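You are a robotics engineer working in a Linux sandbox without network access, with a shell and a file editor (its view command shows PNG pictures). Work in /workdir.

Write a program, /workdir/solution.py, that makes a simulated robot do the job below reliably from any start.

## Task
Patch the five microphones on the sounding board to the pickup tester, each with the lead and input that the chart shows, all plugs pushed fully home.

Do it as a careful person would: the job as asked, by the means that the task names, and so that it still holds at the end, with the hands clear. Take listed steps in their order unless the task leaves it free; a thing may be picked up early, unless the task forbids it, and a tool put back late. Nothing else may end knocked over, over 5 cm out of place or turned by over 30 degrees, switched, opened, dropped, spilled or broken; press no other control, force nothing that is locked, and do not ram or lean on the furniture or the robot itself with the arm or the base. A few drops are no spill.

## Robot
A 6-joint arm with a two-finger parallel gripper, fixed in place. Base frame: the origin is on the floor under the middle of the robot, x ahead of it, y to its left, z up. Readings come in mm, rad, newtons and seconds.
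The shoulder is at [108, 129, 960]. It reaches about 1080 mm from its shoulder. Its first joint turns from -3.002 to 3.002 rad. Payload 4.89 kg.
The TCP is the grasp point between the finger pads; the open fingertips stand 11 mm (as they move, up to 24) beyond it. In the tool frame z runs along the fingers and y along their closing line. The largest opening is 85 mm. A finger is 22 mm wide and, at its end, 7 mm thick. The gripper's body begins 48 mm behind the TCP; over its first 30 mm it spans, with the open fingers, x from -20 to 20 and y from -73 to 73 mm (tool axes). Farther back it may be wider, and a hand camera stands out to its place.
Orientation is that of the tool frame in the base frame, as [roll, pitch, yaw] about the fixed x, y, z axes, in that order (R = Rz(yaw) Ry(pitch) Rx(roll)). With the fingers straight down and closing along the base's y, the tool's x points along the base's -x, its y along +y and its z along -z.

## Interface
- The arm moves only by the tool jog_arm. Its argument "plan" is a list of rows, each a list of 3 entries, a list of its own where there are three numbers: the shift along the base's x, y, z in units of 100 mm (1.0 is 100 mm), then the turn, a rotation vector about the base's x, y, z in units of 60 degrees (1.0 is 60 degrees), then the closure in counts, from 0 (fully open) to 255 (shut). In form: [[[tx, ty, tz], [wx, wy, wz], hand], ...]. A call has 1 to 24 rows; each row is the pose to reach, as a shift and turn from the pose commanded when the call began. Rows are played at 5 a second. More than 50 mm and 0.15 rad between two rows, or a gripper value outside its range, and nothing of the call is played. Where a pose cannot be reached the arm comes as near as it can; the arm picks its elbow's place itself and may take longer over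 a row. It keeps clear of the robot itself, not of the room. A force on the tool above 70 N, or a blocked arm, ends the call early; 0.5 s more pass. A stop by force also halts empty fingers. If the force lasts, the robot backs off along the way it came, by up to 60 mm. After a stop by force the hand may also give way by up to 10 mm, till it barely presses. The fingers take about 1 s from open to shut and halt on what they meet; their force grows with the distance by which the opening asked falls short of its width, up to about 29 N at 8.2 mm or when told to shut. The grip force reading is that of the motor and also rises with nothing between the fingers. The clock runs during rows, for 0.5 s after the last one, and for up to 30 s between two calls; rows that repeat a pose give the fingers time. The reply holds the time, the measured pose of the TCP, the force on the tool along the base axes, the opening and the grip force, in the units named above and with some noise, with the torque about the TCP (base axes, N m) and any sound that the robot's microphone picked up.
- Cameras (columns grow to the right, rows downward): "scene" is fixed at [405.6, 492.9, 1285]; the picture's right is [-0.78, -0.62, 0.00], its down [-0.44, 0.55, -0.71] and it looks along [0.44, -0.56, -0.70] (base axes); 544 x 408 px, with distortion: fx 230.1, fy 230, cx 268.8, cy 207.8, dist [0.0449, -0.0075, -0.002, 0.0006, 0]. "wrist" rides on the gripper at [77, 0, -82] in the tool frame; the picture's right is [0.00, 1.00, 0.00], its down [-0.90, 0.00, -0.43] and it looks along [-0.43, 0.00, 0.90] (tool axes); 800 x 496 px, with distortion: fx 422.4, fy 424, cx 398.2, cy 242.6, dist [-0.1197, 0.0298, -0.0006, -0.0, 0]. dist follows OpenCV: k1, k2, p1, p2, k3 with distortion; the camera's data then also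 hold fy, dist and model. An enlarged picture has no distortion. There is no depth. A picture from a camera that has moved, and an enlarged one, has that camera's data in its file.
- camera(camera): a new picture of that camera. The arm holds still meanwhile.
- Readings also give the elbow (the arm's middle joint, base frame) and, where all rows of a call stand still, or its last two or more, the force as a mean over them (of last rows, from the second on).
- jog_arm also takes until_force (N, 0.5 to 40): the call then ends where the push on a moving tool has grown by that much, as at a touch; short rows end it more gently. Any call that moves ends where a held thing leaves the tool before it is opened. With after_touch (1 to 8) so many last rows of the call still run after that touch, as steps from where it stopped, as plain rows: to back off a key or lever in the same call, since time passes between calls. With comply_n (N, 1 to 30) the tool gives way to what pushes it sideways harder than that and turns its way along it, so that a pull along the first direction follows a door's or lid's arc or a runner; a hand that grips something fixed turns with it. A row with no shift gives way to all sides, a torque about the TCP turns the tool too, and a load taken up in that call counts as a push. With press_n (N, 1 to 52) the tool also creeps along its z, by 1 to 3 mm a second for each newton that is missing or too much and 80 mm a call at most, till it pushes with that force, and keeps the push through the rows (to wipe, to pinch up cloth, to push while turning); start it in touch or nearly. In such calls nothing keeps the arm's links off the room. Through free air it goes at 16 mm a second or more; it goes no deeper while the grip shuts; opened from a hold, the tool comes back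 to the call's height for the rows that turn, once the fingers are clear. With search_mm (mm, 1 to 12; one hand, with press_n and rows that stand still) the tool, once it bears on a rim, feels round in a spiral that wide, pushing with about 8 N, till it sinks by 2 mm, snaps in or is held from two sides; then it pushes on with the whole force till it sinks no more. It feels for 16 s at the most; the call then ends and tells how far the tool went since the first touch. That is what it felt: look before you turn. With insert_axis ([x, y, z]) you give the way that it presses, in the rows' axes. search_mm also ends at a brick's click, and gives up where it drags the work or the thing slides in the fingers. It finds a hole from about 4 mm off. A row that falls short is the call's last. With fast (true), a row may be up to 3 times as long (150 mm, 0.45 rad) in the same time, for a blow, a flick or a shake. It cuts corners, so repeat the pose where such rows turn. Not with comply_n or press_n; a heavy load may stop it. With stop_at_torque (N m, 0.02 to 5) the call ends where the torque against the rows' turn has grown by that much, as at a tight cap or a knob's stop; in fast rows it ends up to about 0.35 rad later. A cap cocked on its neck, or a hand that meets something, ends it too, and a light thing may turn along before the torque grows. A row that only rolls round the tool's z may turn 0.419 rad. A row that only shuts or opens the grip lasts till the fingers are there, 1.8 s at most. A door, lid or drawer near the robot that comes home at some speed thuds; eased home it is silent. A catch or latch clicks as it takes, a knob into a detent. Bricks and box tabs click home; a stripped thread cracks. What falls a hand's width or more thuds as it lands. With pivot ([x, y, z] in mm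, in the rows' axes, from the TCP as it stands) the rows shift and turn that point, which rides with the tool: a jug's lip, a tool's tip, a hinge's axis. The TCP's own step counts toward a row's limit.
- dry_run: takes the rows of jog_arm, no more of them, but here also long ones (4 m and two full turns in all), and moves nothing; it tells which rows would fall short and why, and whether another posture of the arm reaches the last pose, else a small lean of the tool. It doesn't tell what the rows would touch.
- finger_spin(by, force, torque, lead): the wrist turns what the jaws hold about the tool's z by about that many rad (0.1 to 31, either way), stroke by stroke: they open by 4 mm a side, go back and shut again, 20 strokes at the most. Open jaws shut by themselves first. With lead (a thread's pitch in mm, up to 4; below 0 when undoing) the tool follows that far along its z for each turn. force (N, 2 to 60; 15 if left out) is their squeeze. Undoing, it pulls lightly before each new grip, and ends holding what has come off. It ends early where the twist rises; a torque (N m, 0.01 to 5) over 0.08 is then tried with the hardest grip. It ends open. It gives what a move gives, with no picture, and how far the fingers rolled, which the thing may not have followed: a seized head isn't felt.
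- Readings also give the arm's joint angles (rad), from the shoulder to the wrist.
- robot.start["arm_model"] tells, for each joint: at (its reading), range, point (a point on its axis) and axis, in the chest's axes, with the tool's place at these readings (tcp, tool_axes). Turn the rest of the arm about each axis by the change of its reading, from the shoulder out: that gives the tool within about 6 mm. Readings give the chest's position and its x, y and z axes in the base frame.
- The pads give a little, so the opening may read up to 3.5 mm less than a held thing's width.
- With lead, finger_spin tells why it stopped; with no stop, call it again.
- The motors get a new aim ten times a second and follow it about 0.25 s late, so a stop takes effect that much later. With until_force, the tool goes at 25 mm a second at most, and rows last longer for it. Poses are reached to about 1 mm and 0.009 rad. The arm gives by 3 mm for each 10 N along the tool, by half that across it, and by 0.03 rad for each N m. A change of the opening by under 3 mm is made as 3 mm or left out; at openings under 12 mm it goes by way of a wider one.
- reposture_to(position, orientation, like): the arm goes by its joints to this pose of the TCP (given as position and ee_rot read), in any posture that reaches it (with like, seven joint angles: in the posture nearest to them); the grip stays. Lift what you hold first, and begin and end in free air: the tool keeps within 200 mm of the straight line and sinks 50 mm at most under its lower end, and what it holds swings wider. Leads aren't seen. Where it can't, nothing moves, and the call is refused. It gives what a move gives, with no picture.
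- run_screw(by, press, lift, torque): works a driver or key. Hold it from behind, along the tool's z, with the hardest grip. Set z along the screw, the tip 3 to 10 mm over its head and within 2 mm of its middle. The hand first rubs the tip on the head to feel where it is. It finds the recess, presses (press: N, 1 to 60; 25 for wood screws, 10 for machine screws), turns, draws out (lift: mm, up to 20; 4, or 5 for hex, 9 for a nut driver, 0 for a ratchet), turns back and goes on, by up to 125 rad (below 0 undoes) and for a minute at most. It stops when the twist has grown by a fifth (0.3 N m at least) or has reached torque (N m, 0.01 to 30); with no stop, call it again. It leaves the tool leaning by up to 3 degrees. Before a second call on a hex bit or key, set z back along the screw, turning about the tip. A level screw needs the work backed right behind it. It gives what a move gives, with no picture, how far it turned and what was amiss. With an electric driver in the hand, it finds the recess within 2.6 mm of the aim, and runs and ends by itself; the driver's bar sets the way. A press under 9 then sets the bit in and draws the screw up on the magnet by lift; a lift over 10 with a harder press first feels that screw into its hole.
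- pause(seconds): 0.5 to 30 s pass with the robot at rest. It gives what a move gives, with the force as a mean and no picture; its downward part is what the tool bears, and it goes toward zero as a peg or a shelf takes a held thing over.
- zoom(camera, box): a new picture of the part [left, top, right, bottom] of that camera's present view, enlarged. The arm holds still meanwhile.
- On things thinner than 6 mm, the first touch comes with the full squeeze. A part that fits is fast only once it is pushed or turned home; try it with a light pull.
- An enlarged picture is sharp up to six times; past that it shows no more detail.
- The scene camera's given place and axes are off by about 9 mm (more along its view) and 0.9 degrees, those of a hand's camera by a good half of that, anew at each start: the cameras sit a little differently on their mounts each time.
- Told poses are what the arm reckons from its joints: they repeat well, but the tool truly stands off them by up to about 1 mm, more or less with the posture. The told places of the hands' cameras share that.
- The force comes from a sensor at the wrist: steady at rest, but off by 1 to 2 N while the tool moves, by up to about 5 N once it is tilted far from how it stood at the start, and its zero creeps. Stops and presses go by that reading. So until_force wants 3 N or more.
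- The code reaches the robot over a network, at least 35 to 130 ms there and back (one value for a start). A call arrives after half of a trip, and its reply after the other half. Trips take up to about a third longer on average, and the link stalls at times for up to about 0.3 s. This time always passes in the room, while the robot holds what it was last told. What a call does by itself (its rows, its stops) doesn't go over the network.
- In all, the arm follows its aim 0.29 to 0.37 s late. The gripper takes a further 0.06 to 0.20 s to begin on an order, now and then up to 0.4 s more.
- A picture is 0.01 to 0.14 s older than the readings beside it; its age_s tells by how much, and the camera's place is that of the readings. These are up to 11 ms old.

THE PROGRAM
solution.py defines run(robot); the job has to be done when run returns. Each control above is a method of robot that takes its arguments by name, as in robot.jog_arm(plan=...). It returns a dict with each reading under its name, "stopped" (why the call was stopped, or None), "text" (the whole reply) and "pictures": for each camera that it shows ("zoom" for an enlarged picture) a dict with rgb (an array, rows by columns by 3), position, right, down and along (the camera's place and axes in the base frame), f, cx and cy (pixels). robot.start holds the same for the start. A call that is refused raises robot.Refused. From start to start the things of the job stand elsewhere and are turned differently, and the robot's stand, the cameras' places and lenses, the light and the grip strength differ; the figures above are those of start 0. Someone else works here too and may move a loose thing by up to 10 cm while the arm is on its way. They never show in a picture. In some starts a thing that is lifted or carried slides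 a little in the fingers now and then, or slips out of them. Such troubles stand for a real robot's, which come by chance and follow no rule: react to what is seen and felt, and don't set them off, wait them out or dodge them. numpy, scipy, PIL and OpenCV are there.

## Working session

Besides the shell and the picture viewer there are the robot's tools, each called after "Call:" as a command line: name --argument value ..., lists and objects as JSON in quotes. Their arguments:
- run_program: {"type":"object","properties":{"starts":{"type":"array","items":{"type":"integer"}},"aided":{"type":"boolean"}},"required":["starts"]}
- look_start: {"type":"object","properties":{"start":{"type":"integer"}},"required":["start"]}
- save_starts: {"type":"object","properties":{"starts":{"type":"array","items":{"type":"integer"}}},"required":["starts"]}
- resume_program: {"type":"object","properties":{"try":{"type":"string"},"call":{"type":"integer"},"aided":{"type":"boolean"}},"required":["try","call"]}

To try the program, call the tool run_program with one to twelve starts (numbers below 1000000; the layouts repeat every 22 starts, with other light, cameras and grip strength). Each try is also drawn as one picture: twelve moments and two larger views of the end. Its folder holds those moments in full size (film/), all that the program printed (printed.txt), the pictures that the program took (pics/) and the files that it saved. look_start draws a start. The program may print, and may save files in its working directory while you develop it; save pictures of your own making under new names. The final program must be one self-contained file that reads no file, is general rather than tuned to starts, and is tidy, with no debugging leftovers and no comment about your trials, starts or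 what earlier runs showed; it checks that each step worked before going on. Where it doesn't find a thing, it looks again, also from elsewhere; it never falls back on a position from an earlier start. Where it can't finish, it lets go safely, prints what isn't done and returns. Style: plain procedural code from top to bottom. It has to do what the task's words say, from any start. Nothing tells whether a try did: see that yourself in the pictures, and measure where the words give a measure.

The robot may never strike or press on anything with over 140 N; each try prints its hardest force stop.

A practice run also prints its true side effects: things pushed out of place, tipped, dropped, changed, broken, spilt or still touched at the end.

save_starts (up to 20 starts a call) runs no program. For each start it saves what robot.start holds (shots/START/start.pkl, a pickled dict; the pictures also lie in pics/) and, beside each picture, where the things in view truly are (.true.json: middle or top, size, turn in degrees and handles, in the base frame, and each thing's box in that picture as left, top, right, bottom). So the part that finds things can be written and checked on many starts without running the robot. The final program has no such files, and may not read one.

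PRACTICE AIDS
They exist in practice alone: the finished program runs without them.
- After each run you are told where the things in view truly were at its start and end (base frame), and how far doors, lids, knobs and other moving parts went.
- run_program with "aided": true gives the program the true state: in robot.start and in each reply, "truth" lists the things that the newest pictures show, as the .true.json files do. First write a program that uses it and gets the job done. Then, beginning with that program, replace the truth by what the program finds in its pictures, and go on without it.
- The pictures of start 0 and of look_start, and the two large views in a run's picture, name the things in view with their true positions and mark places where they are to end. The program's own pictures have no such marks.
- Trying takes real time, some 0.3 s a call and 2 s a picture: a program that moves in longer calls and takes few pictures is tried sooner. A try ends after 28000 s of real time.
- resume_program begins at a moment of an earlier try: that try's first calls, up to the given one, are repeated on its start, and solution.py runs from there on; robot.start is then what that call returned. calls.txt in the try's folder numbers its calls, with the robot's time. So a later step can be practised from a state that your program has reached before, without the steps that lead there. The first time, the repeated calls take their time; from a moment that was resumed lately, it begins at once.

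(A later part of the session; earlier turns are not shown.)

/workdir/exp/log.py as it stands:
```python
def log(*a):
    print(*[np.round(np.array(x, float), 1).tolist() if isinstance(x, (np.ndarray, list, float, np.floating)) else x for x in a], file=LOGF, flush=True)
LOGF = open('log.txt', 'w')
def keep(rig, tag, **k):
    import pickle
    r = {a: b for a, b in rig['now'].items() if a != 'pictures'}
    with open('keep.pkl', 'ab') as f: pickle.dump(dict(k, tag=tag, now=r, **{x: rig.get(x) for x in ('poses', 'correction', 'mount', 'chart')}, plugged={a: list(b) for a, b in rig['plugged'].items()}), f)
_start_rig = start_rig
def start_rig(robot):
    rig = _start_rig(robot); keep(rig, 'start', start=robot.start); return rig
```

```bash
cd /workdir && ls && wc -l src/* && cat mk.sh res.py
```

```text
__pycache__
dev.py
ed.py
exp
geo.py
hv.py
m1.png
marks.pkl
mk.sh
mos.py
ov.py
ov2.py
pics
res.py
runs
shots
sm.py
solution.py
src
start0
t1.py
t10.py
t11.py
t12.py
t13.py
t14.py
t15.py
t16.py
t17.py
t18.py
t19.py
t2.py
t20.py
t21.py
t22.py
t23.py
t24.py
t25.py
t26.py
t27.py
t3.py
t4.py
t5.py
t6.py
t7.py
t8.py
t9.py
v
  224 src/a_base.py
   86 src/b_dev.py
  129 src/c_arm.py
   66 src/d_survey.py
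   66 src/e_chart.py
  167 src/f_plugs.py
  107 src/g_plan.py
   91 src/h_look.py
  205 src/i_act.py
  153 src/j_tug.py
  120 src/z_run.py
 1414 total
#!/bin/bash
# mk.sh            development build;  mk.sh final   build without the development lines;  mk.sh files...  experiment
cd /workdir
if [ "$1" = final ]; then cat src/[a-z]_*.py | grep -v '# dev$' > solution.py
else cat src/[a-y]_*.py exp/log.py ${@:-src/z_run.py} > solution.py; fi
python3 -m py_compile solution.py
# res.py run time [rounds]: build a solution that resumes from the call before the overview nearest to that time
from dev import *
import sys,subprocess
run,t=sys.argv[1],float(sys.argv[2]); rounds=int(sys.argv[3]) if len(sys.argv)>3 else 60
K=[k for k in keeps('runs/'+run) if k['tag']=='patch' and k['patch'][2]==230][::2]; k=min(K,key=lambda k:abs(k['now']['time']-t))
first=[k for k in keeps('runs/'+run) if k['tag']=='start']
st=first[0]['start'] if first else pickle.load(open('shots/%s/start.pkl'%run.split('start')[1],'rb'))
rb=type('R',(),{})(); rb.start=st; rig=start_rig(rb); rig.pop('robot'); rig.pop('now'); rig['lens']['rgb']=np.zeros((496,800,3),np.uint8)[:, :, :0]
rig.update({x:k[x] for x in ('poses','correction','mount','chart','plugged')}); rig['closure']=186
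import base64,zlib
open('exp/resume.py','w').write(open('src/z_run.py').read()+'''
def run(robot):
    import pickle,base64,zlib
    global ALL_TRIES
    ALL_TRIES=%d
    rig=pickle.loads(zlib.decompress(base64.b64decode(%r))); rig.update(robot=robot,now=robot.start)
    print(patch_all(rig),open_ends(rig))
'''%(rounds,base64.b64encode(zlib.compress(pickle.dumps(rig)))))
subprocess.run(['./mk.sh','exp/resume.py']+sys.argv[4:])
calls=[l.split() for l in open('runs/%s/calls.txt'%run)]
print([c for c in calls if c[0].isdigit() and c[3]=='jog_arm' and float(c[1])<=k['now']['time']+0.06][-1])
```

```bash
cd /workdir && cat src/a_base* src/b_dev* src/c_arm*
```

```text
"""Patch the five microphones to the pickup tester as the chart shows.

The hand camera finds the sounding board and the tester and is calibrated on
their sockets; then the chart is read, and the plugs are picked up and pushed
home one by one. Lengths are in mm and angles in rad, in the base frame.
"""
import collections
import itertools

import cv2
import numpy as np
from scipy import ndimage
from scipy.optimize import least_squares, linear_sum_assignment
from scipy.sparse.csgraph import dijkstra
from scipy.spatial.distance import cdist
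from scipy.spatial.transform import Rotation

UP = np.array([0.0, 0.0, 1.0])
DEG = np.pi / 180

# Socket spacing; where each label lies, above and behind its socket, and whether it is dark or bright;
# and the blocks that make up the device: half length, front, and top above the sockets.
DEVICES = {
    "board": dict(labels="ABCDE", pitch=44.0, top=17.0, back=15.5, ink=-1,
                  blocks=[(116, -5, -12), (105, 0, 18), (116, 25, 30)]),
    "tester": dict(labels="12345", pitch=40.0, top=34.0, back=11.0, ink=1, blocks=[(103, 0, 34)]),
}
SOCKET_HEIGHT = 46.0
LABEL_HEIGHT = 17.0

# The search for the devices: bearing and distance of the spot looked at, and the way of looking (degrees).
BENCH_HEIGHT = 740.0
LOOKOUTS = [(38, 740, 135), (45, 800, 165), (30, 650, 120), (48, 740, 145), (32, 820, 105), (40, 700, 180),
            (15, 700, 100), (60, 650, 160), (-10, 650, 80)]
# The views of the sockets: device, and the hand's azimuth from the way in, lean and roll (degrees).
SURVEY = [("tester", -30, 60, 0), ("board", 0, 65, 0), ("board", 180, -45, 0), ("board", 180, -20, -30),
          ("board", 180, 0, 0), ("tester", 180, 0, -15), ("tester", 150, -25, 0)]
# The spots at which the chart is looked for (right of and behind the devices' middle), and how it leans and may be turned.
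CHART_SPOTS = [(30, 230), (-90, 230), (150, 230), (30, 300), (30, 150)]
CHART_LEAN = 20 * DEG
CHART_TURNS = np.array([0, 12, -12, 24, -24]) * DEG
# Turns of the hand (degrees) for further looks over the bench.
SWINGS = [-20, 15]
# The part of the bench in which cords are taken and laid down: half its width, and its depth before the devices.
WORK_WIDTH, WORK_DEPTH = 295.0, 255.0
# Plugs nearer to the devices than the first come under the plugged leads; those beyond the second may roll off.
SHADOW, BRINK = 125.0, 243.0
# The hand camera sees past the fingers above this row of its picture.
FINGER_ROW = 290

# Hue, its spread and the least saturation of the coloured leads.
HUES = dict(red=(0, 20, 0.35), yellow=(50, 16, 0.38), green=(132, 35, 0.28), blue=(220, 20, 0.40))
COLOURS = [*HUES, "white"]

# A plug's radius along its length from the tip; where its barrel has its middle, and how deep it goes in.
PLUG_SHAPE = np.array([(0, 1.5), (3, 3.175), (29.9, 3.175), (30, 7), (61, 7), (63, 4), (73, 2.9), (73.1, 2.2)])
BARREL = 47.0
# The marks along a plug: black ring, front and rear of the barrel, end of the sleeve.
# Each has its distance from the tip, its radius, its kind and how far it can be trusted.
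PLUG_MARKS = [(7.0, 3.175, "line", 1.5), (35.0, 7.0, "step", 0.3), (63.0, 5.8, "darker", 1.0), (72.85, 2.95, "brighter", 1.0)]
PLUG_LENGTH = 73.0
CORD_RADIUS = 2.2
CORD_LENGTH = 400.0
PLUG_DEPTH = 30.0
PART_DEPTH = 21.0
PLUG_RADIUS = 7.0

# The gripper by height above its fingertips: half width when shut, share of the opening, half depth.
GRIPPER = np.array([(0, 7, 1, 11), (10, 7, 1, 11), (20, 13, 1, 11), (34, 17, 1, 12), (38, 18, 1, 20), (46, 30, 1, 20),
                    (51, 32, 1, 20), (80, 51, 0.7, 20), (92, 60, 0.5, 20), (110, 60, 0.5, 38)])
FINGERTIP = 23.8
FULL_OPENING = 85.0
# The fingertips stay that far above what lies under them, and reach at least that far below a plug's axis.
SOLE_GAP = 0.6
LEAST_BITE = 0.4
# The opening for taking a cord, and the wider ones for a plug that lies free and may be rolling.
CORD_OPENING = 16.0
WIDE_OPENINGS = [50.0, 40.0, 30.0]
# Where to aim a plug, to the right of and above its socket, until it goes in.
AIMS = [(0, 0), (0, 3.5), (0, -3.5), (3, 0), (-3, 0)]
# Tries with a plug before it is drawn elsewhere, with a lead before it waits its turn again, and in all.
PLUG_TRIES, LEAD_TRIES, ALL_TRIES = 3, 14, 120

# Centre lines of the printed characters, in hundredths of their height.
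STROKES = {
    "A": [[-40, 46, 0, -44, 40, 46], [-24, 17, 24, 17]],
    "B": [[-33, -42, -33, 42, 12, 42, 30, 35, 36, 20, 29, 5, 10, -2, -33, -2],
          [-33, -42, 12, -42, 27, -35, 31, -22, 25, -8, 10, -2]],
    "C": [[35, -24, 22, -38, 2, -43, -22, -36, -35, -16, -37, 0, -35, 16, -22, 36, 2, 43, 22, 38, 37, 22]],
    "D": [[-33, -42, -33, 42, 2, 42, 24, 34, 35, 16, 37, 0, 35, -16, 24, -34, 2, -42, -33, -42]],
    "E": [[33, -42, -29, -42, -29, 42, 35, 42], [-29, -1, 29, -1]],
    "1": [[-24, -27, 4, -43, 4, 42], [-25, 42, 28, 42]],
    "2": [[-24, -25, -16, -39, 0, -43, 17, -38, 24, -24, 17, -8, -14, 18, -26, 42, 27, 42]],
    "3": [[-24, -27, -15, -39, 0, -43, 16, -39, 23, -25, 16, -8, -5, -2, 18, 4, 26, 21, 18, 38, 0, 43, -17, 39, -26, 26]],
    "4": [[15, 44, 15, -43, -32, 22, 33, 22]],
    "5": [[24, -42, -19, -42, -23, -1, -8, -9, 6, -10, 21, -2, 27, 16, 19, 37, 0, 43, -16, 39, -25, 28]],
}


class Trouble(Exception):
    """A step did not work."""


# ------------------------------------------------------------------ geometry

def unit(v):
    return v / np.linalg.norm(v, axis=-1, keepdims=True)


def level(azimuth):
    return np.array([np.cos(azimuth), np.sin(azimuth), 0.0])


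def azimuth_of(v):
    return np.arctan2(v[1], v[0])


def wrap(angle):
    return (angle + np.pi) % (2 * np.pi) - np.pi


def turn(vector):
    return Rotation.from_rotvec(vector).as_matrix()


def tool_axes(azimuth, lean=0.0, roll=0.0):
    """Fingers down, camera towards the azimuth; lean points the fingers that way, roll to its right."""
    x = level(azimuth)
    return turn(-roll * x) @ np.column_stack([x, np.cross(x, UP), -UP]) @ turn([0, lean, 0])


# ------------------------------------------------------------------- pictures

def make_view(picture, correction):
    """A hand picture with its camera's pose, corrected for the way it sits on its mount."""
    axes = Rotation.from_matrix(np.column_stack([picture["right"], picture["down"], picture["along"]])).as_matrix()
    view = dict(rgb=np.float32(picture["rgb"]), told=(np.array(picture["position"], float), axes),
                focal=np.array([picture["f"], picture.get("fy", picture["f"])]),
                centre=np.array([picture["cx"], picture["cy"]]),
                dist=np.array(picture.get("dist", np.zeros(5)), float))
    return corrected(view, correction)


def corrected(view, correction):
    place, axes = view["told"]
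    return dict(view, place=place + axes @ correction[:3], axes=axes @ turn(correction[3:]))


def project(view, points):
    """Pixels of points; those behind the camera or far beside it land outside the picture."""
    local = (points - view["place"]) @ view["axes"]
    x, y = (np.clip(local[..., i] / np.maximum(local[..., 2], 1e-3), -1.5, 1.5) for i in (0, 1))
    k1, k2, p1, p2, k3 = view["dist"]
    r = x * x + y * y
    radial = 1 + r * (k1 + r * (k2 + r * k3))
    bent = np.stack([x * radial + 2 * p1 * x * y + p2 * (r + 2 * x * x),
                     y * radial + 2 * p2 * x * y + p1 * (r + 2 * y * y)], -1)
    return bent * view["focal"] + view["centre"]


def rays(view, pixels):
    matrix = np.array([[view["focal"][0], 0, view["centre"][0]], [0, view["focal"][1], view["centre"][1]], [0, 0, 1]])
    flat = cv2.undistortPoints(np.array(pixels, float).reshape(-1, 1, 2), matrix, view["dist"]).reshape(-1, 2)
    return unit(np.column_stack([flat, np.ones(len(flat))]) @ view["axes"].T)


def on_plane(view, pixels, point, normal):
    along = rays(view, pixels)
    return view["place"] + along * (((point - view["place"]) @ normal) / (along @ normal))[:, None]


def in_picture(view, points, margin=0):
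    pixels = project(view, points)
    return np.all((pixels >= margin) & (pixels < np.array(view["rgb"].shape[1::-1]) - 1 - margin), axis=-1)


def sample(view, points):
    """The picture's colours at a grid of points."""
    pixels = project(view, points).astype(np.float32)
    return cv2.remap(view["rgb"], pixels[..., 0], pixels[..., 1], cv2.INTER_LINEAR, borderMode=cv2.BORDER_REPLICATE)


def grid(middle, right, down, half_width, half_height, step):
    across, rows = (np.arange(-round(half / step), round(half / step) + 1) * step for half in (half_width, half_height))
    return middle + across[None, :, None] * right + rows[:, None, None] * down


def glyph(character, height, size):
    """A bright character of that height in pixels, in the middle of a square."""
    canvas = np.zeros((size * 8, size * 8), np.uint8)
    for stroke in STROKES[character]:
        line = np.reshape(stroke, (-1, 2)) * height * 0.08 + size * 4 - 0.5
        cv2.polylines(canvas, [np.round(line).astype(np.int32)], False, 255, max(1, round(height * 1.4)))
    return cv2.resize(canvas, (size, size), interpolation=cv2.INTER_AREA).astype(np.float32)


def match(image, template):
    """Correlation of the template centred on each pixel."""
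    score = cv2.matchTemplate(image, template, cv2.TM_CCOEFF_NORMED)
    return np.pad(score, [(n // 2, n // 2) for n in template.shape[:2]])


def peak(score):
    """The best score and its place from the map's middle, to a fraction of a pixel."""
    row, column = np.unravel_index(np.argmax(score[1:-1, 1:-1]), np.subtract(score.shape, 2))
    near = score[row:row + 3, column:column + 3]
    fine = [(line[0] - line[2]) / min(2 * (line[0] - 2 * line[1] + line[2]), -1e-9) for line in (near[1], near[:, 1])]
    return near[1, 1], np.array([column + 1, row + 1]) + np.clip(fine, -1, 1) - (np.array(score.shape[::-1]) - 1) / 2


def polish(score, start, steps, rounds):
    """Climb from the start on a shrinking lattice; the score takes many candidates at once."""
    lattice = np.array(list(itertools.product((0, -1, 1), repeat=len(start)))) * steps
    for _ in range(4 * rounds):
        values = score(start + lattice)
        best = values.argmax()
        start = start + lattice[best]
        if best == 0:
            lattice, rounds = lattice / 2, rounds - 1
            if rounds == 0:
                break
    return start, values[best]


# -------------------------------------------------- the board and the tester

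def sockets(name, pose):
    """The five sockets of a device whose pose is its middle socket and the way in."""
    return pose[:3] + np.outer(np.arange(-2, 3) * DEVICES[name]["pitch"], np.cross(level(pose[3]), UP))


def label_scores(view, name, middle, azimuth, half, step):
    """How well the device's row of five labels fits around each point of a level grid."""
    device, inward = DEVICES[name], level(azimuth)
    points = grid(middle, np.cross(inward, UP), -inward, half + 2.5 * device["pitch"], half + 15, step)
    image = device["ink"] * sample(view, points).min(axis=2)
    image += np.indices(image.shape).sum(axis=0) % 2 * 6.0
    seen = in_picture(view, points)
    size = 2 * round(10.5 / step) + 1
    total = 0
    for i, character in enumerate(device["labels"]):
        template = ndimage.gaussian_filter(glyph(character, LABEL_HEIGHT / step, size), 0.8 / step)
        total = total + np.roll(match(image, template) * seen, round((2 - i) * device["pitch"] / step), axis=1)
    return total / 5, points


def find_device(view, name, middle):
    """Rough pose of a device from its labels, or None. The middle is a point on the bench."""
    device = DEVICES[name]
    rise = (SOCKET_HEIGHT + device["top"]) * UP

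    def best(around, azimuths, half, step):
        found = []
        for azimuth in azimuths:
            score, points = label_scores(view, name, around, azimuth, half, step)
            found.append((score.max(), azimuth, points.reshape(-1, 3)[score.argmax()]))
        return max(found, key=lambda entry: entry[0])

    facing = azimuth_of(view["axes"][:, 2])
    _, azimuth, point = best(middle + rise, facing + np.arange(-60, 61, 2) * DEG, 300, 2.0)
    score, azimuth, point = best(point, azimuth + np.arange(-2, 2.1, 0.5) * DEG, 8, 1.0)
    if score < 0.5:
        return None
    return np.append(point - device["top"] * UP - device["back"] * level(azimuth), azimuth)


def socket_template(name, step):
    """A hexagonal nut round a dark hole: dark on a microphone, bright on the tester."""
    x, y, _ = np.moveaxis(grid(np.zeros(3), np.eye(3)[0], np.eye(3)[1], 9.5, 9.5, step), -1, 0)
    radius = np.hypot(x, y)
    across = np.maximum(abs(x), 0.5 * abs(x) + 0.866 * abs(y))
    face, nut, rim, hole = (1.0, 0.2, 0.9, 0.1) if name == "board" else (0.35, 1.0, 1.0, 0.1)
    shade = np.select([radius < 3.8, radius < 4.4, across < 6.6], [hole, rim, nut], face)
    return ndimage.gaussian_filter(shade, 0.4 / step).astype(np.float32)


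def spot_sockets(view, name, pose, slack):
    """Pixels of the sockets that show clearly, by their index. The row is found first, then each socket."""
    step, right = 0.25, np.cross(level(pose[3]), UP)
    template = socket_template(name, step)
    scores = [match(sample(view, grid(socket, right, -UP, 9.5 + slack, 9.5 + slack, step))[..., :2].mean(axis=2), template)
              for socket in sockets(name, pose)]
    row = ndimage.gaussian_filter(sum(ndimage.maximum_filter(score, 40) for score in scores), 6)
    near = ndimage.maximum_filter(row == row.max(), 80)
    found = {}
    for index, socket in enumerate(sockets(name, pose)):
        score, shift = peak(scores[index] * near)
        spot = socket + step * (shift[0] * right - shift[1] * UP)
        if score > 0.7 and in_picture(view, grid(spot, right, UP, 9, 9, 9)).all():
            found[index] = project(view, spot)
    return found


def calibrate(sightings, poses, correction):
    """Fit the camera's mounting error and both devices' poses to all socket sightings."""
    guess = np.concatenate([correction, poses["board"], poses["tester"]])

    def errors(x):
        result = [x[:3] / 5.0, x[3:6] / 0.01, (x[6:] - guess[6:]) / np.tile([20, 20, 5, 0.05], 2), [(x[8] - x[12]) / 0.3]]
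        for view, name, found in sightings:
            points = sockets(name, x[6:10] if name == "board" else x[10:14])[list(found)]
            view = corrected(view, x[:6])
            scale = np.linalg.norm(points - view["place"], axis=1, keepdims=True) / view["focal"][0]
            result.append(((project(view, points) - np.array(list(found.values()))) * scale / 0.3).ravel())
        return np.concatenate(result)

    fit = least_squares(errors, guess, loss="soft_l1", x_scale="jac")
    return dict(board=fit.x[6:10], tester=fit.x[10:14]), fit.x[:6], 0.3 * np.sqrt(np.mean(fit.fun[15:] ** 2))


# -------------------------------------------------------------------- the arm

def pose_of(reading):
    return np.array(reading["position"], float), Rotation.from_euler("xyz", reading["ee_rot"]).as_matrix()


def start_rig(robot):
    """All that the steps share: the robot, its last reading, and what has been learnt."""
    place, axes = pose_of(robot.start)
    lens = make_view(robot.start["pictures"]["wrist"], np.zeros(6))
    camera, camera_axes = lens["told"]
    model = robot.start["arm_model"]
    arm = dict(at=np.array(model["at"]), range=np.array(model["range"]), axis=np.array(model["axis"]),
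               point=np.array(model["point"]) + robot.start["chest position"], tool=(place, axes))
    return dict(robot=robot, now=robot.start, arm=arm, closure=0, correction=np.zeros(6), lens=lens,
                plugged={name: [] for name in DEVICES}, pinched=[],
                mount=(axes.T @ (camera - place), axes.T @ camera_axes))


def forward(arm, joints):
    """The tool's pose at these joint angles, and how each joint moves it."""
    axes, shift, lines = np.eye(3), np.zeros(3), []
    for axis, point, spin in zip(arm["axis"], arm["point"], turn(arm["axis"] * (joints - arm["at"])[:, None])):
        lines.append((axes @ axis, axes @ point + shift))
        shift = shift + axes @ (point - spin @ point)
        axes = axes @ spin
    place = axes @ arm["tool"][0] + shift
    directions, points = np.array(lines).transpose(1, 0, 2)
    return place, axes @ arm["tool"][1], np.hstack([np.cross(directions, place - points) / 500, directions]).T


def joints_for(rig, place, axes):
    """Joint angles for a pose, or None unless the elbow stays bent and all joints are off their ends."""
    arm = rig["arm"]
    joints = arm["at"].copy()
    swing = azimuth_of(place) - azimuth_of(arm["tool"][0])
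    joints[0] += swing
    joints[6] += wrap(swing - azimuth_of(axes[:, 1]) + azimuth_of(arm["tool"][1][:, 1]))
    for _ in range(25):
        at, at_axes, jacobian = forward(arm, joints)
        error = np.append((place - at) / 500, Rotation.from_matrix(axes @ at_axes.T).as_rotvec())
        if np.linalg.norm(error) < 1e-3:
            joints[6] = wrap(joints[6])
            free = np.minimum(joints - arm["range"][:, 0], arm["range"][:, 1] - joints)
            return joints if np.all(free >= [0.1, 0.1, -1, 0.33, 0.1, 0.1, 0.04]) else None
        step = jacobian.T @ np.linalg.solve(jacobian @ jacobian.T + 1e-3 * np.eye(6), error)
        joints += step * min(1, 0.5 / abs(step).max())
    return None


def jog(rig, rows, **options):
    """Play rows of (shift, turn) with the present closure."""
    plan = [[(np.asarray(shift) / 100).tolist(), (np.asarray(spin) / (60 * DEG)).tolist(), int(rig["closure"])]
            for shift, spin in rows]
    rig["now"] = rig["robot"].jog_arm(plan=plan, **options)
    return rig["now"]


def move(rig, place, axes=None, rest=1, **options):
    """Go in a straight line through free air, turning the way that the wrist's range allows."""
    start, start_axes = pose_of(rig["now"])
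    axes = start_axes if axes is None else axes
    shift, spin = place - start, Rotation.from_matrix(axes @ start_axes.T).as_rotvec()
    count = int(max(np.linalg.norm(shift) / 45, np.linalg.norm(spin) / (0.07 if options else 0.14))) + 1
    joints, goal = np.array(rig["now"]["joint angles"]), joints_for(rig, place, axes)
    wide = goal is not None and abs(goal[6] - joints[6]) > 2.2
    if wide or count + rest > 24:
        halfway = forward(rig["arm"], (joints + goal) / 2)[1] if wide else turn(spin / 2) @ start_axes
        move(rig, start + shift / 2, halfway, 0, **options)
        move(rig, place, axes, rest, **options)
        return
    shares = np.append(np.arange(1, count + 1) / count, np.ones(rest))
    reply = jog(rig, [(shift * share, spin * share) for share in shares], **options)
    if reply["stopped"]:
        raise Trouble("the arm was stopped: " + reply["stopped"])


def feel(rig, shift, force, step):
    """Go on in short steps until the tool meets that force; True if it did."""
    count = min(24, int(np.linalg.norm(shift) / step) + 1)
    rows = [(shift * (i + 1) / count, np.zeros(3)) for i in range(count)]
    return jog(rig, rows, until_force=force)["stopped"] is not None


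def stand(rig, rows=3):
    return jog(rig, [(np.zeros(3), np.zeros(3))] * rows)


def set_opening(rig, opening):
    rig["closure"] = round(255 * (1 - opening / FULL_OPENING))
    return stand(rig)["width"]


def rise_to(rig, height):
    place, _ = pose_of(rig["now"])
    if place[2] < height - 1:
        move(rig, np.append(place[:2], height), rest=0)


def snap(rig):
    return make_view(rig["robot"].camera(camera="wrist")["pictures"]["wrist"], rig["correction"])


def zoom_on(rig, points, lowest=FINGER_ROW):
    """An enlarged picture of these points, as far as they are in view above that row."""
    place, axes = pose_of(rig["now"])
    lens = corrected(dict(rig["lens"], told=(place + axes @ rig["mount"][0], axes @ rig["mount"][1])), rig["correction"])
    pixels = project(lens, points).reshape(-1, 2)
    limit = np.array([lens["rgb"].shape[1], lowest])
    corner = np.clip(pixels.min(axis=0), 0, limit - 40)
    box = np.append(corner, np.clip(pixels.max(axis=0), corner + 40, limit)).round().astype(int)
    return make_view(rig["robot"].zoom(camera="wrist", box=box.tolist())["pictures"]["zoom"], rig["correction"])


def viewpoint(rig, target, axes, distance, dip=0.0):
    """Where the TCP has to be for the camera to see the target that far above the picture's middle."""
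    place, camera = rig["mount"]
    return target - axes @ (place + distance * (np.cos(dip) * camera[:, 2] - np.sin(dip) * camera[:, 1]))


def aim_at(rig, target, axes, distance, dip=0.0):
    """Bring the camera to rest before the target; False if the arm does not reach that far."""
    place = viewpoint(rig, target, axes, distance, dip)
    if joints_for(rig, place, axes) is None:
        return False
    move(rig, place, axes, rest=3)
    return True
```

```bash
cd /workdir && cat src/d_survey* src/e_chart* src/f_plugs*
```

```text
# ----------------------------------------------------------------- the survey

def bench_point(rig, right, inward, height=0.0):
    """A point by its offsets from the bench midway between the fronts of the two devices."""
    middle = (rig["poses"]["board"] + rig["poses"]["tester"]) / 2
    way = level(middle[3])
    return middle[:3] + right * np.cross(way, UP) + inward * way + (height - SOCKET_HEIGHT) * UP


def facing(rig):
    return (rig["poses"]["board"][3] + rig["poses"]["tester"][3]) / 2


def search_devices(rig):
    """Look over the reach of the arm from high up until both devices are found."""
    rise_to(rig, 1130)
    poses = {}
    for bearing, distance, azimuth in LOOKOUTS:
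        target, axes = distance * level(bearing * DEG) + BENCH_HEIGHT * UP, tool_axes(azimuth * DEG, 45 * DEG)
        place = viewpoint(rig, target, axes, 500, 5 * DEG)
        if joints_for(rig, place, axes) is None:
            continue
        move(rig, np.append(place[:2], 1130), tool_axes(azimuth * DEG, 15 * DEG), rest=0)
        aim_at(rig, target, axes, 500, 5 * DEG)
        view = snap(rig)
        for name in DEVICES.keys() - poses.keys():
            pose = find_device(view, name, target)
            if pose is not None:
                poses[name] = pose
        if len(poses) == len(DEVICES):
            rig["poses"] = poses
            return
        rise_to(rig, 1130)
    raise Trouble("the sounding board and the tester were not both found")


def swing_round(rig, axes):
    """If the hand has far to turn to these axes, turn it high over the free part of the bench."""
    if axes[:, 1] @ pose_of(rig["now"])[1][:, 1] < 0.3:
        rise_to(rig, bench_point(rig, 0, 0, 150)[2])
        move(rig, bench_point(rig, -40, -110, 220), tool_axes(azimuth_of(np.cross(UP, axes[:, 1]))), rest=0)


def survey_sockets(rig):
    """See the sockets with the hand in very different attitudes, and fit camera and devices to that."""
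    sightings = []
    for name, azimuth, lean, roll in SURVEY:
        pose = rig["poses"][name]
        axes = tool_axes(pose[3] + azimuth * DEG, lean * DEG, roll * DEG)
        swing_round(rig, axes)
        if aim_at(rig, pose[:3], axes, 210, 5 * DEG):
            view = snap(rig)
            found = spot_sockets(view, name, pose, 28)
            if len(found) >= 4:
                sightings.append((view, name, found))
                rig["poses"], rig["correction"], _ = calibrate(sightings, rig["poses"], rig["correction"])
    sightings = [(view, name, spot_sockets(corrected(view, rig["correction"]), name, rig["poses"][name], 3))
                 for view, name, _ in sightings]
    sightings = [entry for entry in sightings if len(entry[2]) >= 3]
    if len(sightings) < 5 or len({name for _, name, _ in sightings}) < 2:
        return False
    rig["poses"], rig["correction"], misfit = calibrate(sightings, rig["poses"], rig["correction"])
    print("sockets seen in %d pictures, misfit %.2f mm" % (len(sightings), misfit))
    return misfit < 0.4


# ------------------------------------------------------------------ the chart

def hue_fit(rgb):
    """For each lead colour, how nearly (0 to 1) the pixels have it. A burnt-out yellow looks paler than it is."""
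    hsv = cv2.cvtColor(np.float32(rgb).reshape(1, -1, 3) / 255, cv2.COLOR_RGB2HSV)[0]
    burnt_out = np.reshape(rgb, (-1, 3))[:, :2].min(axis=1) > 235
    hue, saturation = hsv[:, 0], hsv[:, 1] + np.where(burnt_out, np.clip(4 * (hsv[:, 1] - 0.17), 0, 0.3), 0)
    fits = [np.clip(1.6 - abs((hue - middle + 180) % 360 - 180) / spread, 0, 1) * np.clip((saturation - least) / 0.12, 0, 1)
            for middle, spread, least in HUES.values()]
    fits.append(np.clip((0.30 - saturation) / 0.12, 0, 1))
    return np.stack(fits, -1).reshape(*np.shape(rgb)[:-1], len(COLOURS))


def find_column(image, characters):
    """The characters of an evenly spaced column, top first, with their pixels; None if there is none."""
    scores = np.array([np.max([match(image, ndimage.gaussian_filter(glyph(character, height, height + 7 | 1), 1))
                               for height in (16, 18, 20, 23, 26, 30)], axis=0) for character in characters])
    best = scores.max(axis=0)
    spots = np.argwhere((best == ndimage.maximum_filter(best, 15)) & (best > 0.6))
    scores = ndimage.maximum_filter(scores, (1, 11, 5))
    found = []
    for top, bottom in itertools.combinations(spots, 2):
        drop, drift = bottom - top
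        if 90 < drop < 260 and abs(drift) < 0.5 * drop:
            places = np.linspace(top, bottom, len(characters)).round().astype(int)
            table = scores[:, places[:, 0], places[:, 1]].T
            rows, order = linear_sum_assignment(table, maximize=True)
            if table[rows, order].min() > 0.6 and np.array_equal(order, table.argmax(axis=1)):
                found.append((table[rows, order].sum(), [characters[i] for i in order], places))
    return max(found, key=lambda entry: entry[0])[1:] if found else None


def parse_chart(view, middle, azimuth):
    """For each lead colour the index of its socket on each device, or None. The chart stands near the middle."""
    back = level(azimuth)
    image = sample(view, grid(middle, np.cross(back, UP), -np.cos(CHART_LEAN) * UP - np.sin(CHART_LEAN) * back, 400, 220, 1.2))
    columns = [find_column(device["ink"] * image.min(axis=2), device["labels"]) for device in DEVICES.values()]
    if any(column is None for column in columns):
        return None
    (letters, starts), (digits, ends) = columns
    bars = np.linspace(starts, ends, 40)[10:30].round().astype(int)
    colours = np.median(image[bars[..., 0], bars[..., 1]], axis=0)
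    paper = colours[colours.min(axis=1).argmax()]
    fits = hue_fit(colours / paper * 200)
    rows, order = linear_sum_assignment(fits, maximize=True)
    if fits[rows, order].min() < 0.5:
        return None
    return {COLOURS[order[row]]: dict(board=DEVICES["board"]["labels"].index(letters[row]),
                                      tester=DEVICES["tester"]["labels"].index(digits[row])) for row in rows}


def read_chart(rig):
    for right, inward in CHART_SPOTS:
        middle = bench_point(rig, right, inward, 130)
        swing_round(rig, tool_axes(facing(rig) + np.pi))
        rise_to(rig, bench_point(rig, 0, 0, 200)[2])
        if any(aim_at(rig, middle, tool_axes(facing(rig) + (180 + swing) * DEG, -40 * DEG), distance, 9 * DEG)
               for swing, distance in itertools.product((0, -10, -20, -30), (560, 510, 460))):
            view = snap(rig)
            for azimuth in facing(rig) + CHART_TURNS:
                chart = parse_chart(view, middle, azimuth)
                if chart:
                    return chart
    raise Trouble("the chart could not be read")


# ------------------------------------------------------------------ the plugs

def plug_surface(view, middle, along, lengths, offsets):
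    """Points on the side of plugs that faces the camera, by distance from the tip and offset from the axis."""
    side = unit(np.cross(along, view["place"] - middle))
    lengths, offsets = (v[..., None] for v in np.meshgrid(lengths, offsets, indexing="ij"))
    lift = np.sqrt(np.maximum(np.interp(lengths, *PLUG_SHAPE.T) ** 2 - offsets ** 2, 0))
    middle, along, side, top = (v[..., None, None, :] for v in (middle, along, side, np.cross(side, along)))
    return middle + (BARREL - lengths) * along + offsets * side + lift * top


def plug_likeness(view, middles, alongs):
    """How much each pose looks like a plug of each colour: shaft, even barrel, black sleeve and cord."""
    def patch(lengths, offsets):
        points = plug_surface(view, middles, alongs, lengths, offsets)
        return sample(view, points.reshape(len(middles), -1, 3)).reshape(points.shape)

    def shade(colours):
        return np.log(colours + 15)

    def unlike(a, b):
        return np.linalg.norm(shade(a) - shade(b), axis=-1)

    def evidence(value, enough):
        return np.maximum(value, 0) / (np.maximum(value, 0) + enough)

    band = patch([37, 42, 47, 52, 58], [-10, -8, -6, -4, 0, 4, 6, 8, 10])
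    barrel = np.median(band[:, :, 3:6], axis=(1, 2))
    sleeve = patch([65, 68, 71], [-7, -1.5, 1.5, 7]).mean(axis=1).max(axis=2)
    shaft = patch([10, 15, 20, 25], [-6, -2, 0, 2, 6]).mean(axis=1)
    cord = patch([76, 78, 80], [-1.5, 0, 1.5]).mean(axis=1)
    collar = patch([31.5, 32.5], [-4, 0, 4]).mean(axis=(1, 2))

    rims = [np.median(unlike(band[:, :, a], band[:, :, b]) + 0.5 * unlike(band[:, :, a], band[:, :, c]), axis=1)
            for a, b, c in ((2, 1, 0), (6, 7, 8))]
    black = shade(sleeve[:, 1:3].mean(axis=1))
    dark = np.minimum(shade(barrel.max(axis=1)), shade(sleeve[:, [0, 3]].mean(axis=1))) - black
    uneven = unlike(band[:, :, 3:6], np.median(band[:, :, 3:6], axis=1, keepdims=True)).mean(axis=(1, 2))
    metal = np.minimum(unlike(shaft[:, 1:4], shaft[:, :1]).mean(axis=1), unlike(shaft[:, 1:4], shaft[:, 4:]).mean(axis=1))
    shape = (evidence(np.minimum(*rims) - 0.05, 0.25) * evidence(dark, 0.4) * np.exp(-2.5 * uneven)
             * evidence(shade(cord.max(axis=(1, 2))) - black, 0.3) * np.sqrt(evidence(unlike(collar, barrel), 0.15)))

    stripes = hue_fit(band[:, :, 3:6]).mean(axis=1)
    fit = np.column_stack([np.sort(stripes[..., :-1], axis=1)[:, 1:].mean(axis=1), stripes[..., -1].mean(axis=1)])
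    fit *= 0.7 + 0.3 * hue_fit(cord).max(axis=1)
    fit[:, :-1] *= (1 - 0.6 * hue_fit(shaft[:, 1:4]).min(axis=1)[:, :-1]) * (0.8 + 0.2 * evidence(metal, 0.15))[:, None]
    around = np.maximum(np.median(band[:, :, [0, 8]], axis=1).max(axis=1), shaft[:, 1:4].mean(axis=1)).min(axis=1)
    fit[:, -1] *= np.clip(4 * barrel.min(axis=1) / (around + 1) - 2.4, 0, 1) * np.sqrt(evidence(metal - 0.04, 0.1))
    return np.sqrt(shape)[:, None] * fit


def lying_likeness(view, poses, height):
    """The same for level plugs at that height, given as rows of x, y and azimuth."""
    alongs = np.column_stack([np.cos(poses[:, 2]), np.sin(poses[:, 2]), np.zeros(len(poses))])
    return plug_likeness(view, np.column_stack([poses[:, :2], np.full(len(poses), height)]), alongs)


def find_plugs(view, points, wanted):
    """The plugs that lie within the wanted part of a level 1 mm grid."""
    height = points[0, 0, 2]
    value = ndimage.gaussian_filter(sample(view, points).max(axis=2), 1.5) + 15
    dark = np.log(ndimage.grey_closing(value, 13) / value)
    sleeves = points[(dark == ndimage.maximum_filter(dark, 5)) & (dark > 0.25) & wanted & in_picture(view, points, 3)]
    azimuths, reach = np.array(list(itertools.product(np.arange(0, 360, 7.5) * DEG, (18.5, 22)))).T
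    found = []
    for sleeve in sleeves:
        poses = np.column_stack([sleeve[0] + reach * np.cos(azimuths), sleeve[1] + reach * np.sin(azimuths), azimuths])
        scores = lying_likeness(view, poses, height)
        best, colour = np.unravel_index(scores.argmax(), scores.shape)
        if scores.max() > 0.15:
            pose, score = polish(lambda x: lying_likeness(view, x, height)[:, colour], poses[best], [1.5, 1.5, 0.06], 3)
            found.append(dict(colour=COLOURS[colour], middle=np.append(pose[:2], height), along=level(pose[2]), score=score))
    return found


def spine(plug):
    """Points along a plug from its tip to its sleeve."""
    return plug["middle"] + np.outer(BARREL - np.arange(3, 73, 4), plug["along"])


def distinct(plugs):
    """The plugs that do not overlap a more convincing one, best first. A clear one may touch it with an end."""
    kept = []
    for plug in sorted(plugs, key=lambda plug: -plug["score"]):
        overlaps = [np.sum(cdist(spine(plug), spine(other)).min(axis=1) < 6) for other in kept]
        if max(overlaps, default=0) <= (6 if plug["score"] > 0.45 else 0):
            kept.append(plug)
    return kept


def find_marks(view, middle, along, reach):
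    """How far each mark of a plug lies behind its expected place, and how strongly it shows."""
    shifts = np.arange(-reach - 2, reach + 2, 0.04)
    side = unit(np.cross(along, view["place"] - middle))
    responses = []
    for length, radius, kind, _ in PLUG_MARKS:
        across = np.linspace(-0.55, 0.55, 11)[:, None] * min(radius, 4)
        arc = across * side + np.sqrt(radius ** 2 - across ** 2) * np.cross(side, along)
        shades = np.log(sample(view, middle + (BARREL - length - shifts)[:, None, None] * along + arc) + 15).mean(axis=1)
        slope = ndimage.gaussian_filter1d(shades, 10, axis=0, order=1) * 25
        bend = ndimage.gaussian_filter1d(shades.max(axis=1), 15, order=2, truncate=6) * 375
        responses.append(dict(line=bend, step=np.linalg.norm(slope, axis=1), darker=-slope.min(axis=1),
                              brighter=slope.max(axis=1))[kind])
    responses, marks = np.array(responses), np.arange(len(PLUG_MARKS))
    wide = np.sqrt(np.maximum(ndimage.maximum_filter1d(responses, 35), 0))
    lengths, trust = np.array([(mark[0], mark[3]) for mark in PLUG_MARKS]).T
    first, last = (v.reshape(-1, 1) for v in np.meshgrid(*[np.arange(50, len(shifts) - 50, 6)] * 2))
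    places = (first + (last - first) * (lengths - lengths[0]) / np.ptp(lengths)).astype(int)
    likeliest = places[np.argmax(wide[marks, places] @ trust - 0.003 * abs(first - last)[:, 0])]
    best = [at - 22 + row[at - 22:at + 23].argmax() for row, at in zip(responses, likeliest)]
    return shifts[best], responses[marks, best]


def fit_marks(view, middle, along, shifts):
    """The pose, slid, raised and tilted, that explains the shifts of the marks, and its misfit."""
    lengths, radii, trust = np.array([(mark[0], mark[1], mark[3]) for mark in PLUG_MARKS]).T
    side = unit(np.cross(along, view["place"] - middle))
    top = np.cross(side, along)
    sights = unit(middle + np.outer(BARREL - lengths - shifts, along) + np.outer(radii, top) - view["place"])

    def moved(x):
        return middle + x[0] * along + x[1] * top, unit(along + x[2] * top)

    def errors(x):
        centre, axis = moved(x)
        marks = centre + np.outer(BARREL - lengths, axis) + np.outer(radii, np.cross(side, axis)) - view["place"]
        return np.append(np.cross(marks, sights) @ side * trust / 0.1, x / [10, 1.5, 0.04])

    fit = least_squares(errors, np.zeros(3))
    return *moved(fit.x), 0.1 * abs(fit.fun[:-3]).max()


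def outline(plug):
    """Points on the upper side of a lying plug."""
    lengths, angles = np.arange(1, PLUG_LENGTH, 2.0), np.linspace(0, np.pi, 7)
    around = np.outer(np.cos(angles), np.cross(plug["along"], UP)) + np.outer(np.sin(angles), UP)
    centres = plug["middle"] + np.outer(BARREL - lengths, plug["along"])
    return (centres + np.interp(lengths, *PLUG_SHAPE.T)[:, None] * around[:, None]).reshape(-1, 3)


def find_cords(view, points, wanted, plugs):
    """For each colour, the wanted points of a level 1 mm grid on which a cord of it lies, apart from the plugs."""
    colours = cv2.GaussianBlur(sample(view, points), (0, 0), 0.7)
    shades = np.log(colours + 15)
    change = shades - np.log(cv2.medianBlur(colours.astype(np.uint8), 35) + 15.0)
    maps = (hue_fit(colours) > 0.5) & (wanted & in_picture(view, points))[..., None]
    maps[..., :-1] &= np.linalg.norm(change, axis=2, keepdims=True) > 0.25
    maps[..., -1] &= (change[..., 2] > 0.05) & (shades[..., 2] - ndimage.grey_opening(shades[..., 2], 8) > 0.06)
    cords = {}
    for colour, found in zip(COLOURS, np.moveaxis(maps, -1, 0)):
        labels, _ = ndimage.label(ndimage.binary_opening(found, np.ones((2, 2))))
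        cord = points[(labels > 0) & (np.bincount(labels.ravel())[labels] > 25)]
        for plug in plugs:
            if colour in (plug["colour"], "white"):
                seen = on_plane(view, project(view, spine(plug)), points[0, 0], UP)
                cord = cord[cdist(cord, seen).min(axis=1) > PLUG_RADIUS + 3]
        cords[colour] = cord
    return cords


def clutter_around(plug, plugs, cords):
    """Points on top of all that lies about, except this plug."""
    clutter = np.vstack(list(cords.values())) + CORD_RADIUS * UP
    clutter[cdist(clutter, spine(plug)[7:15]).min(axis=1) < 5] += 2 * PLUG_RADIUS * UP
    return np.vstack([clutter, *(outline(other) for other in plugs if other is not plug)])
```

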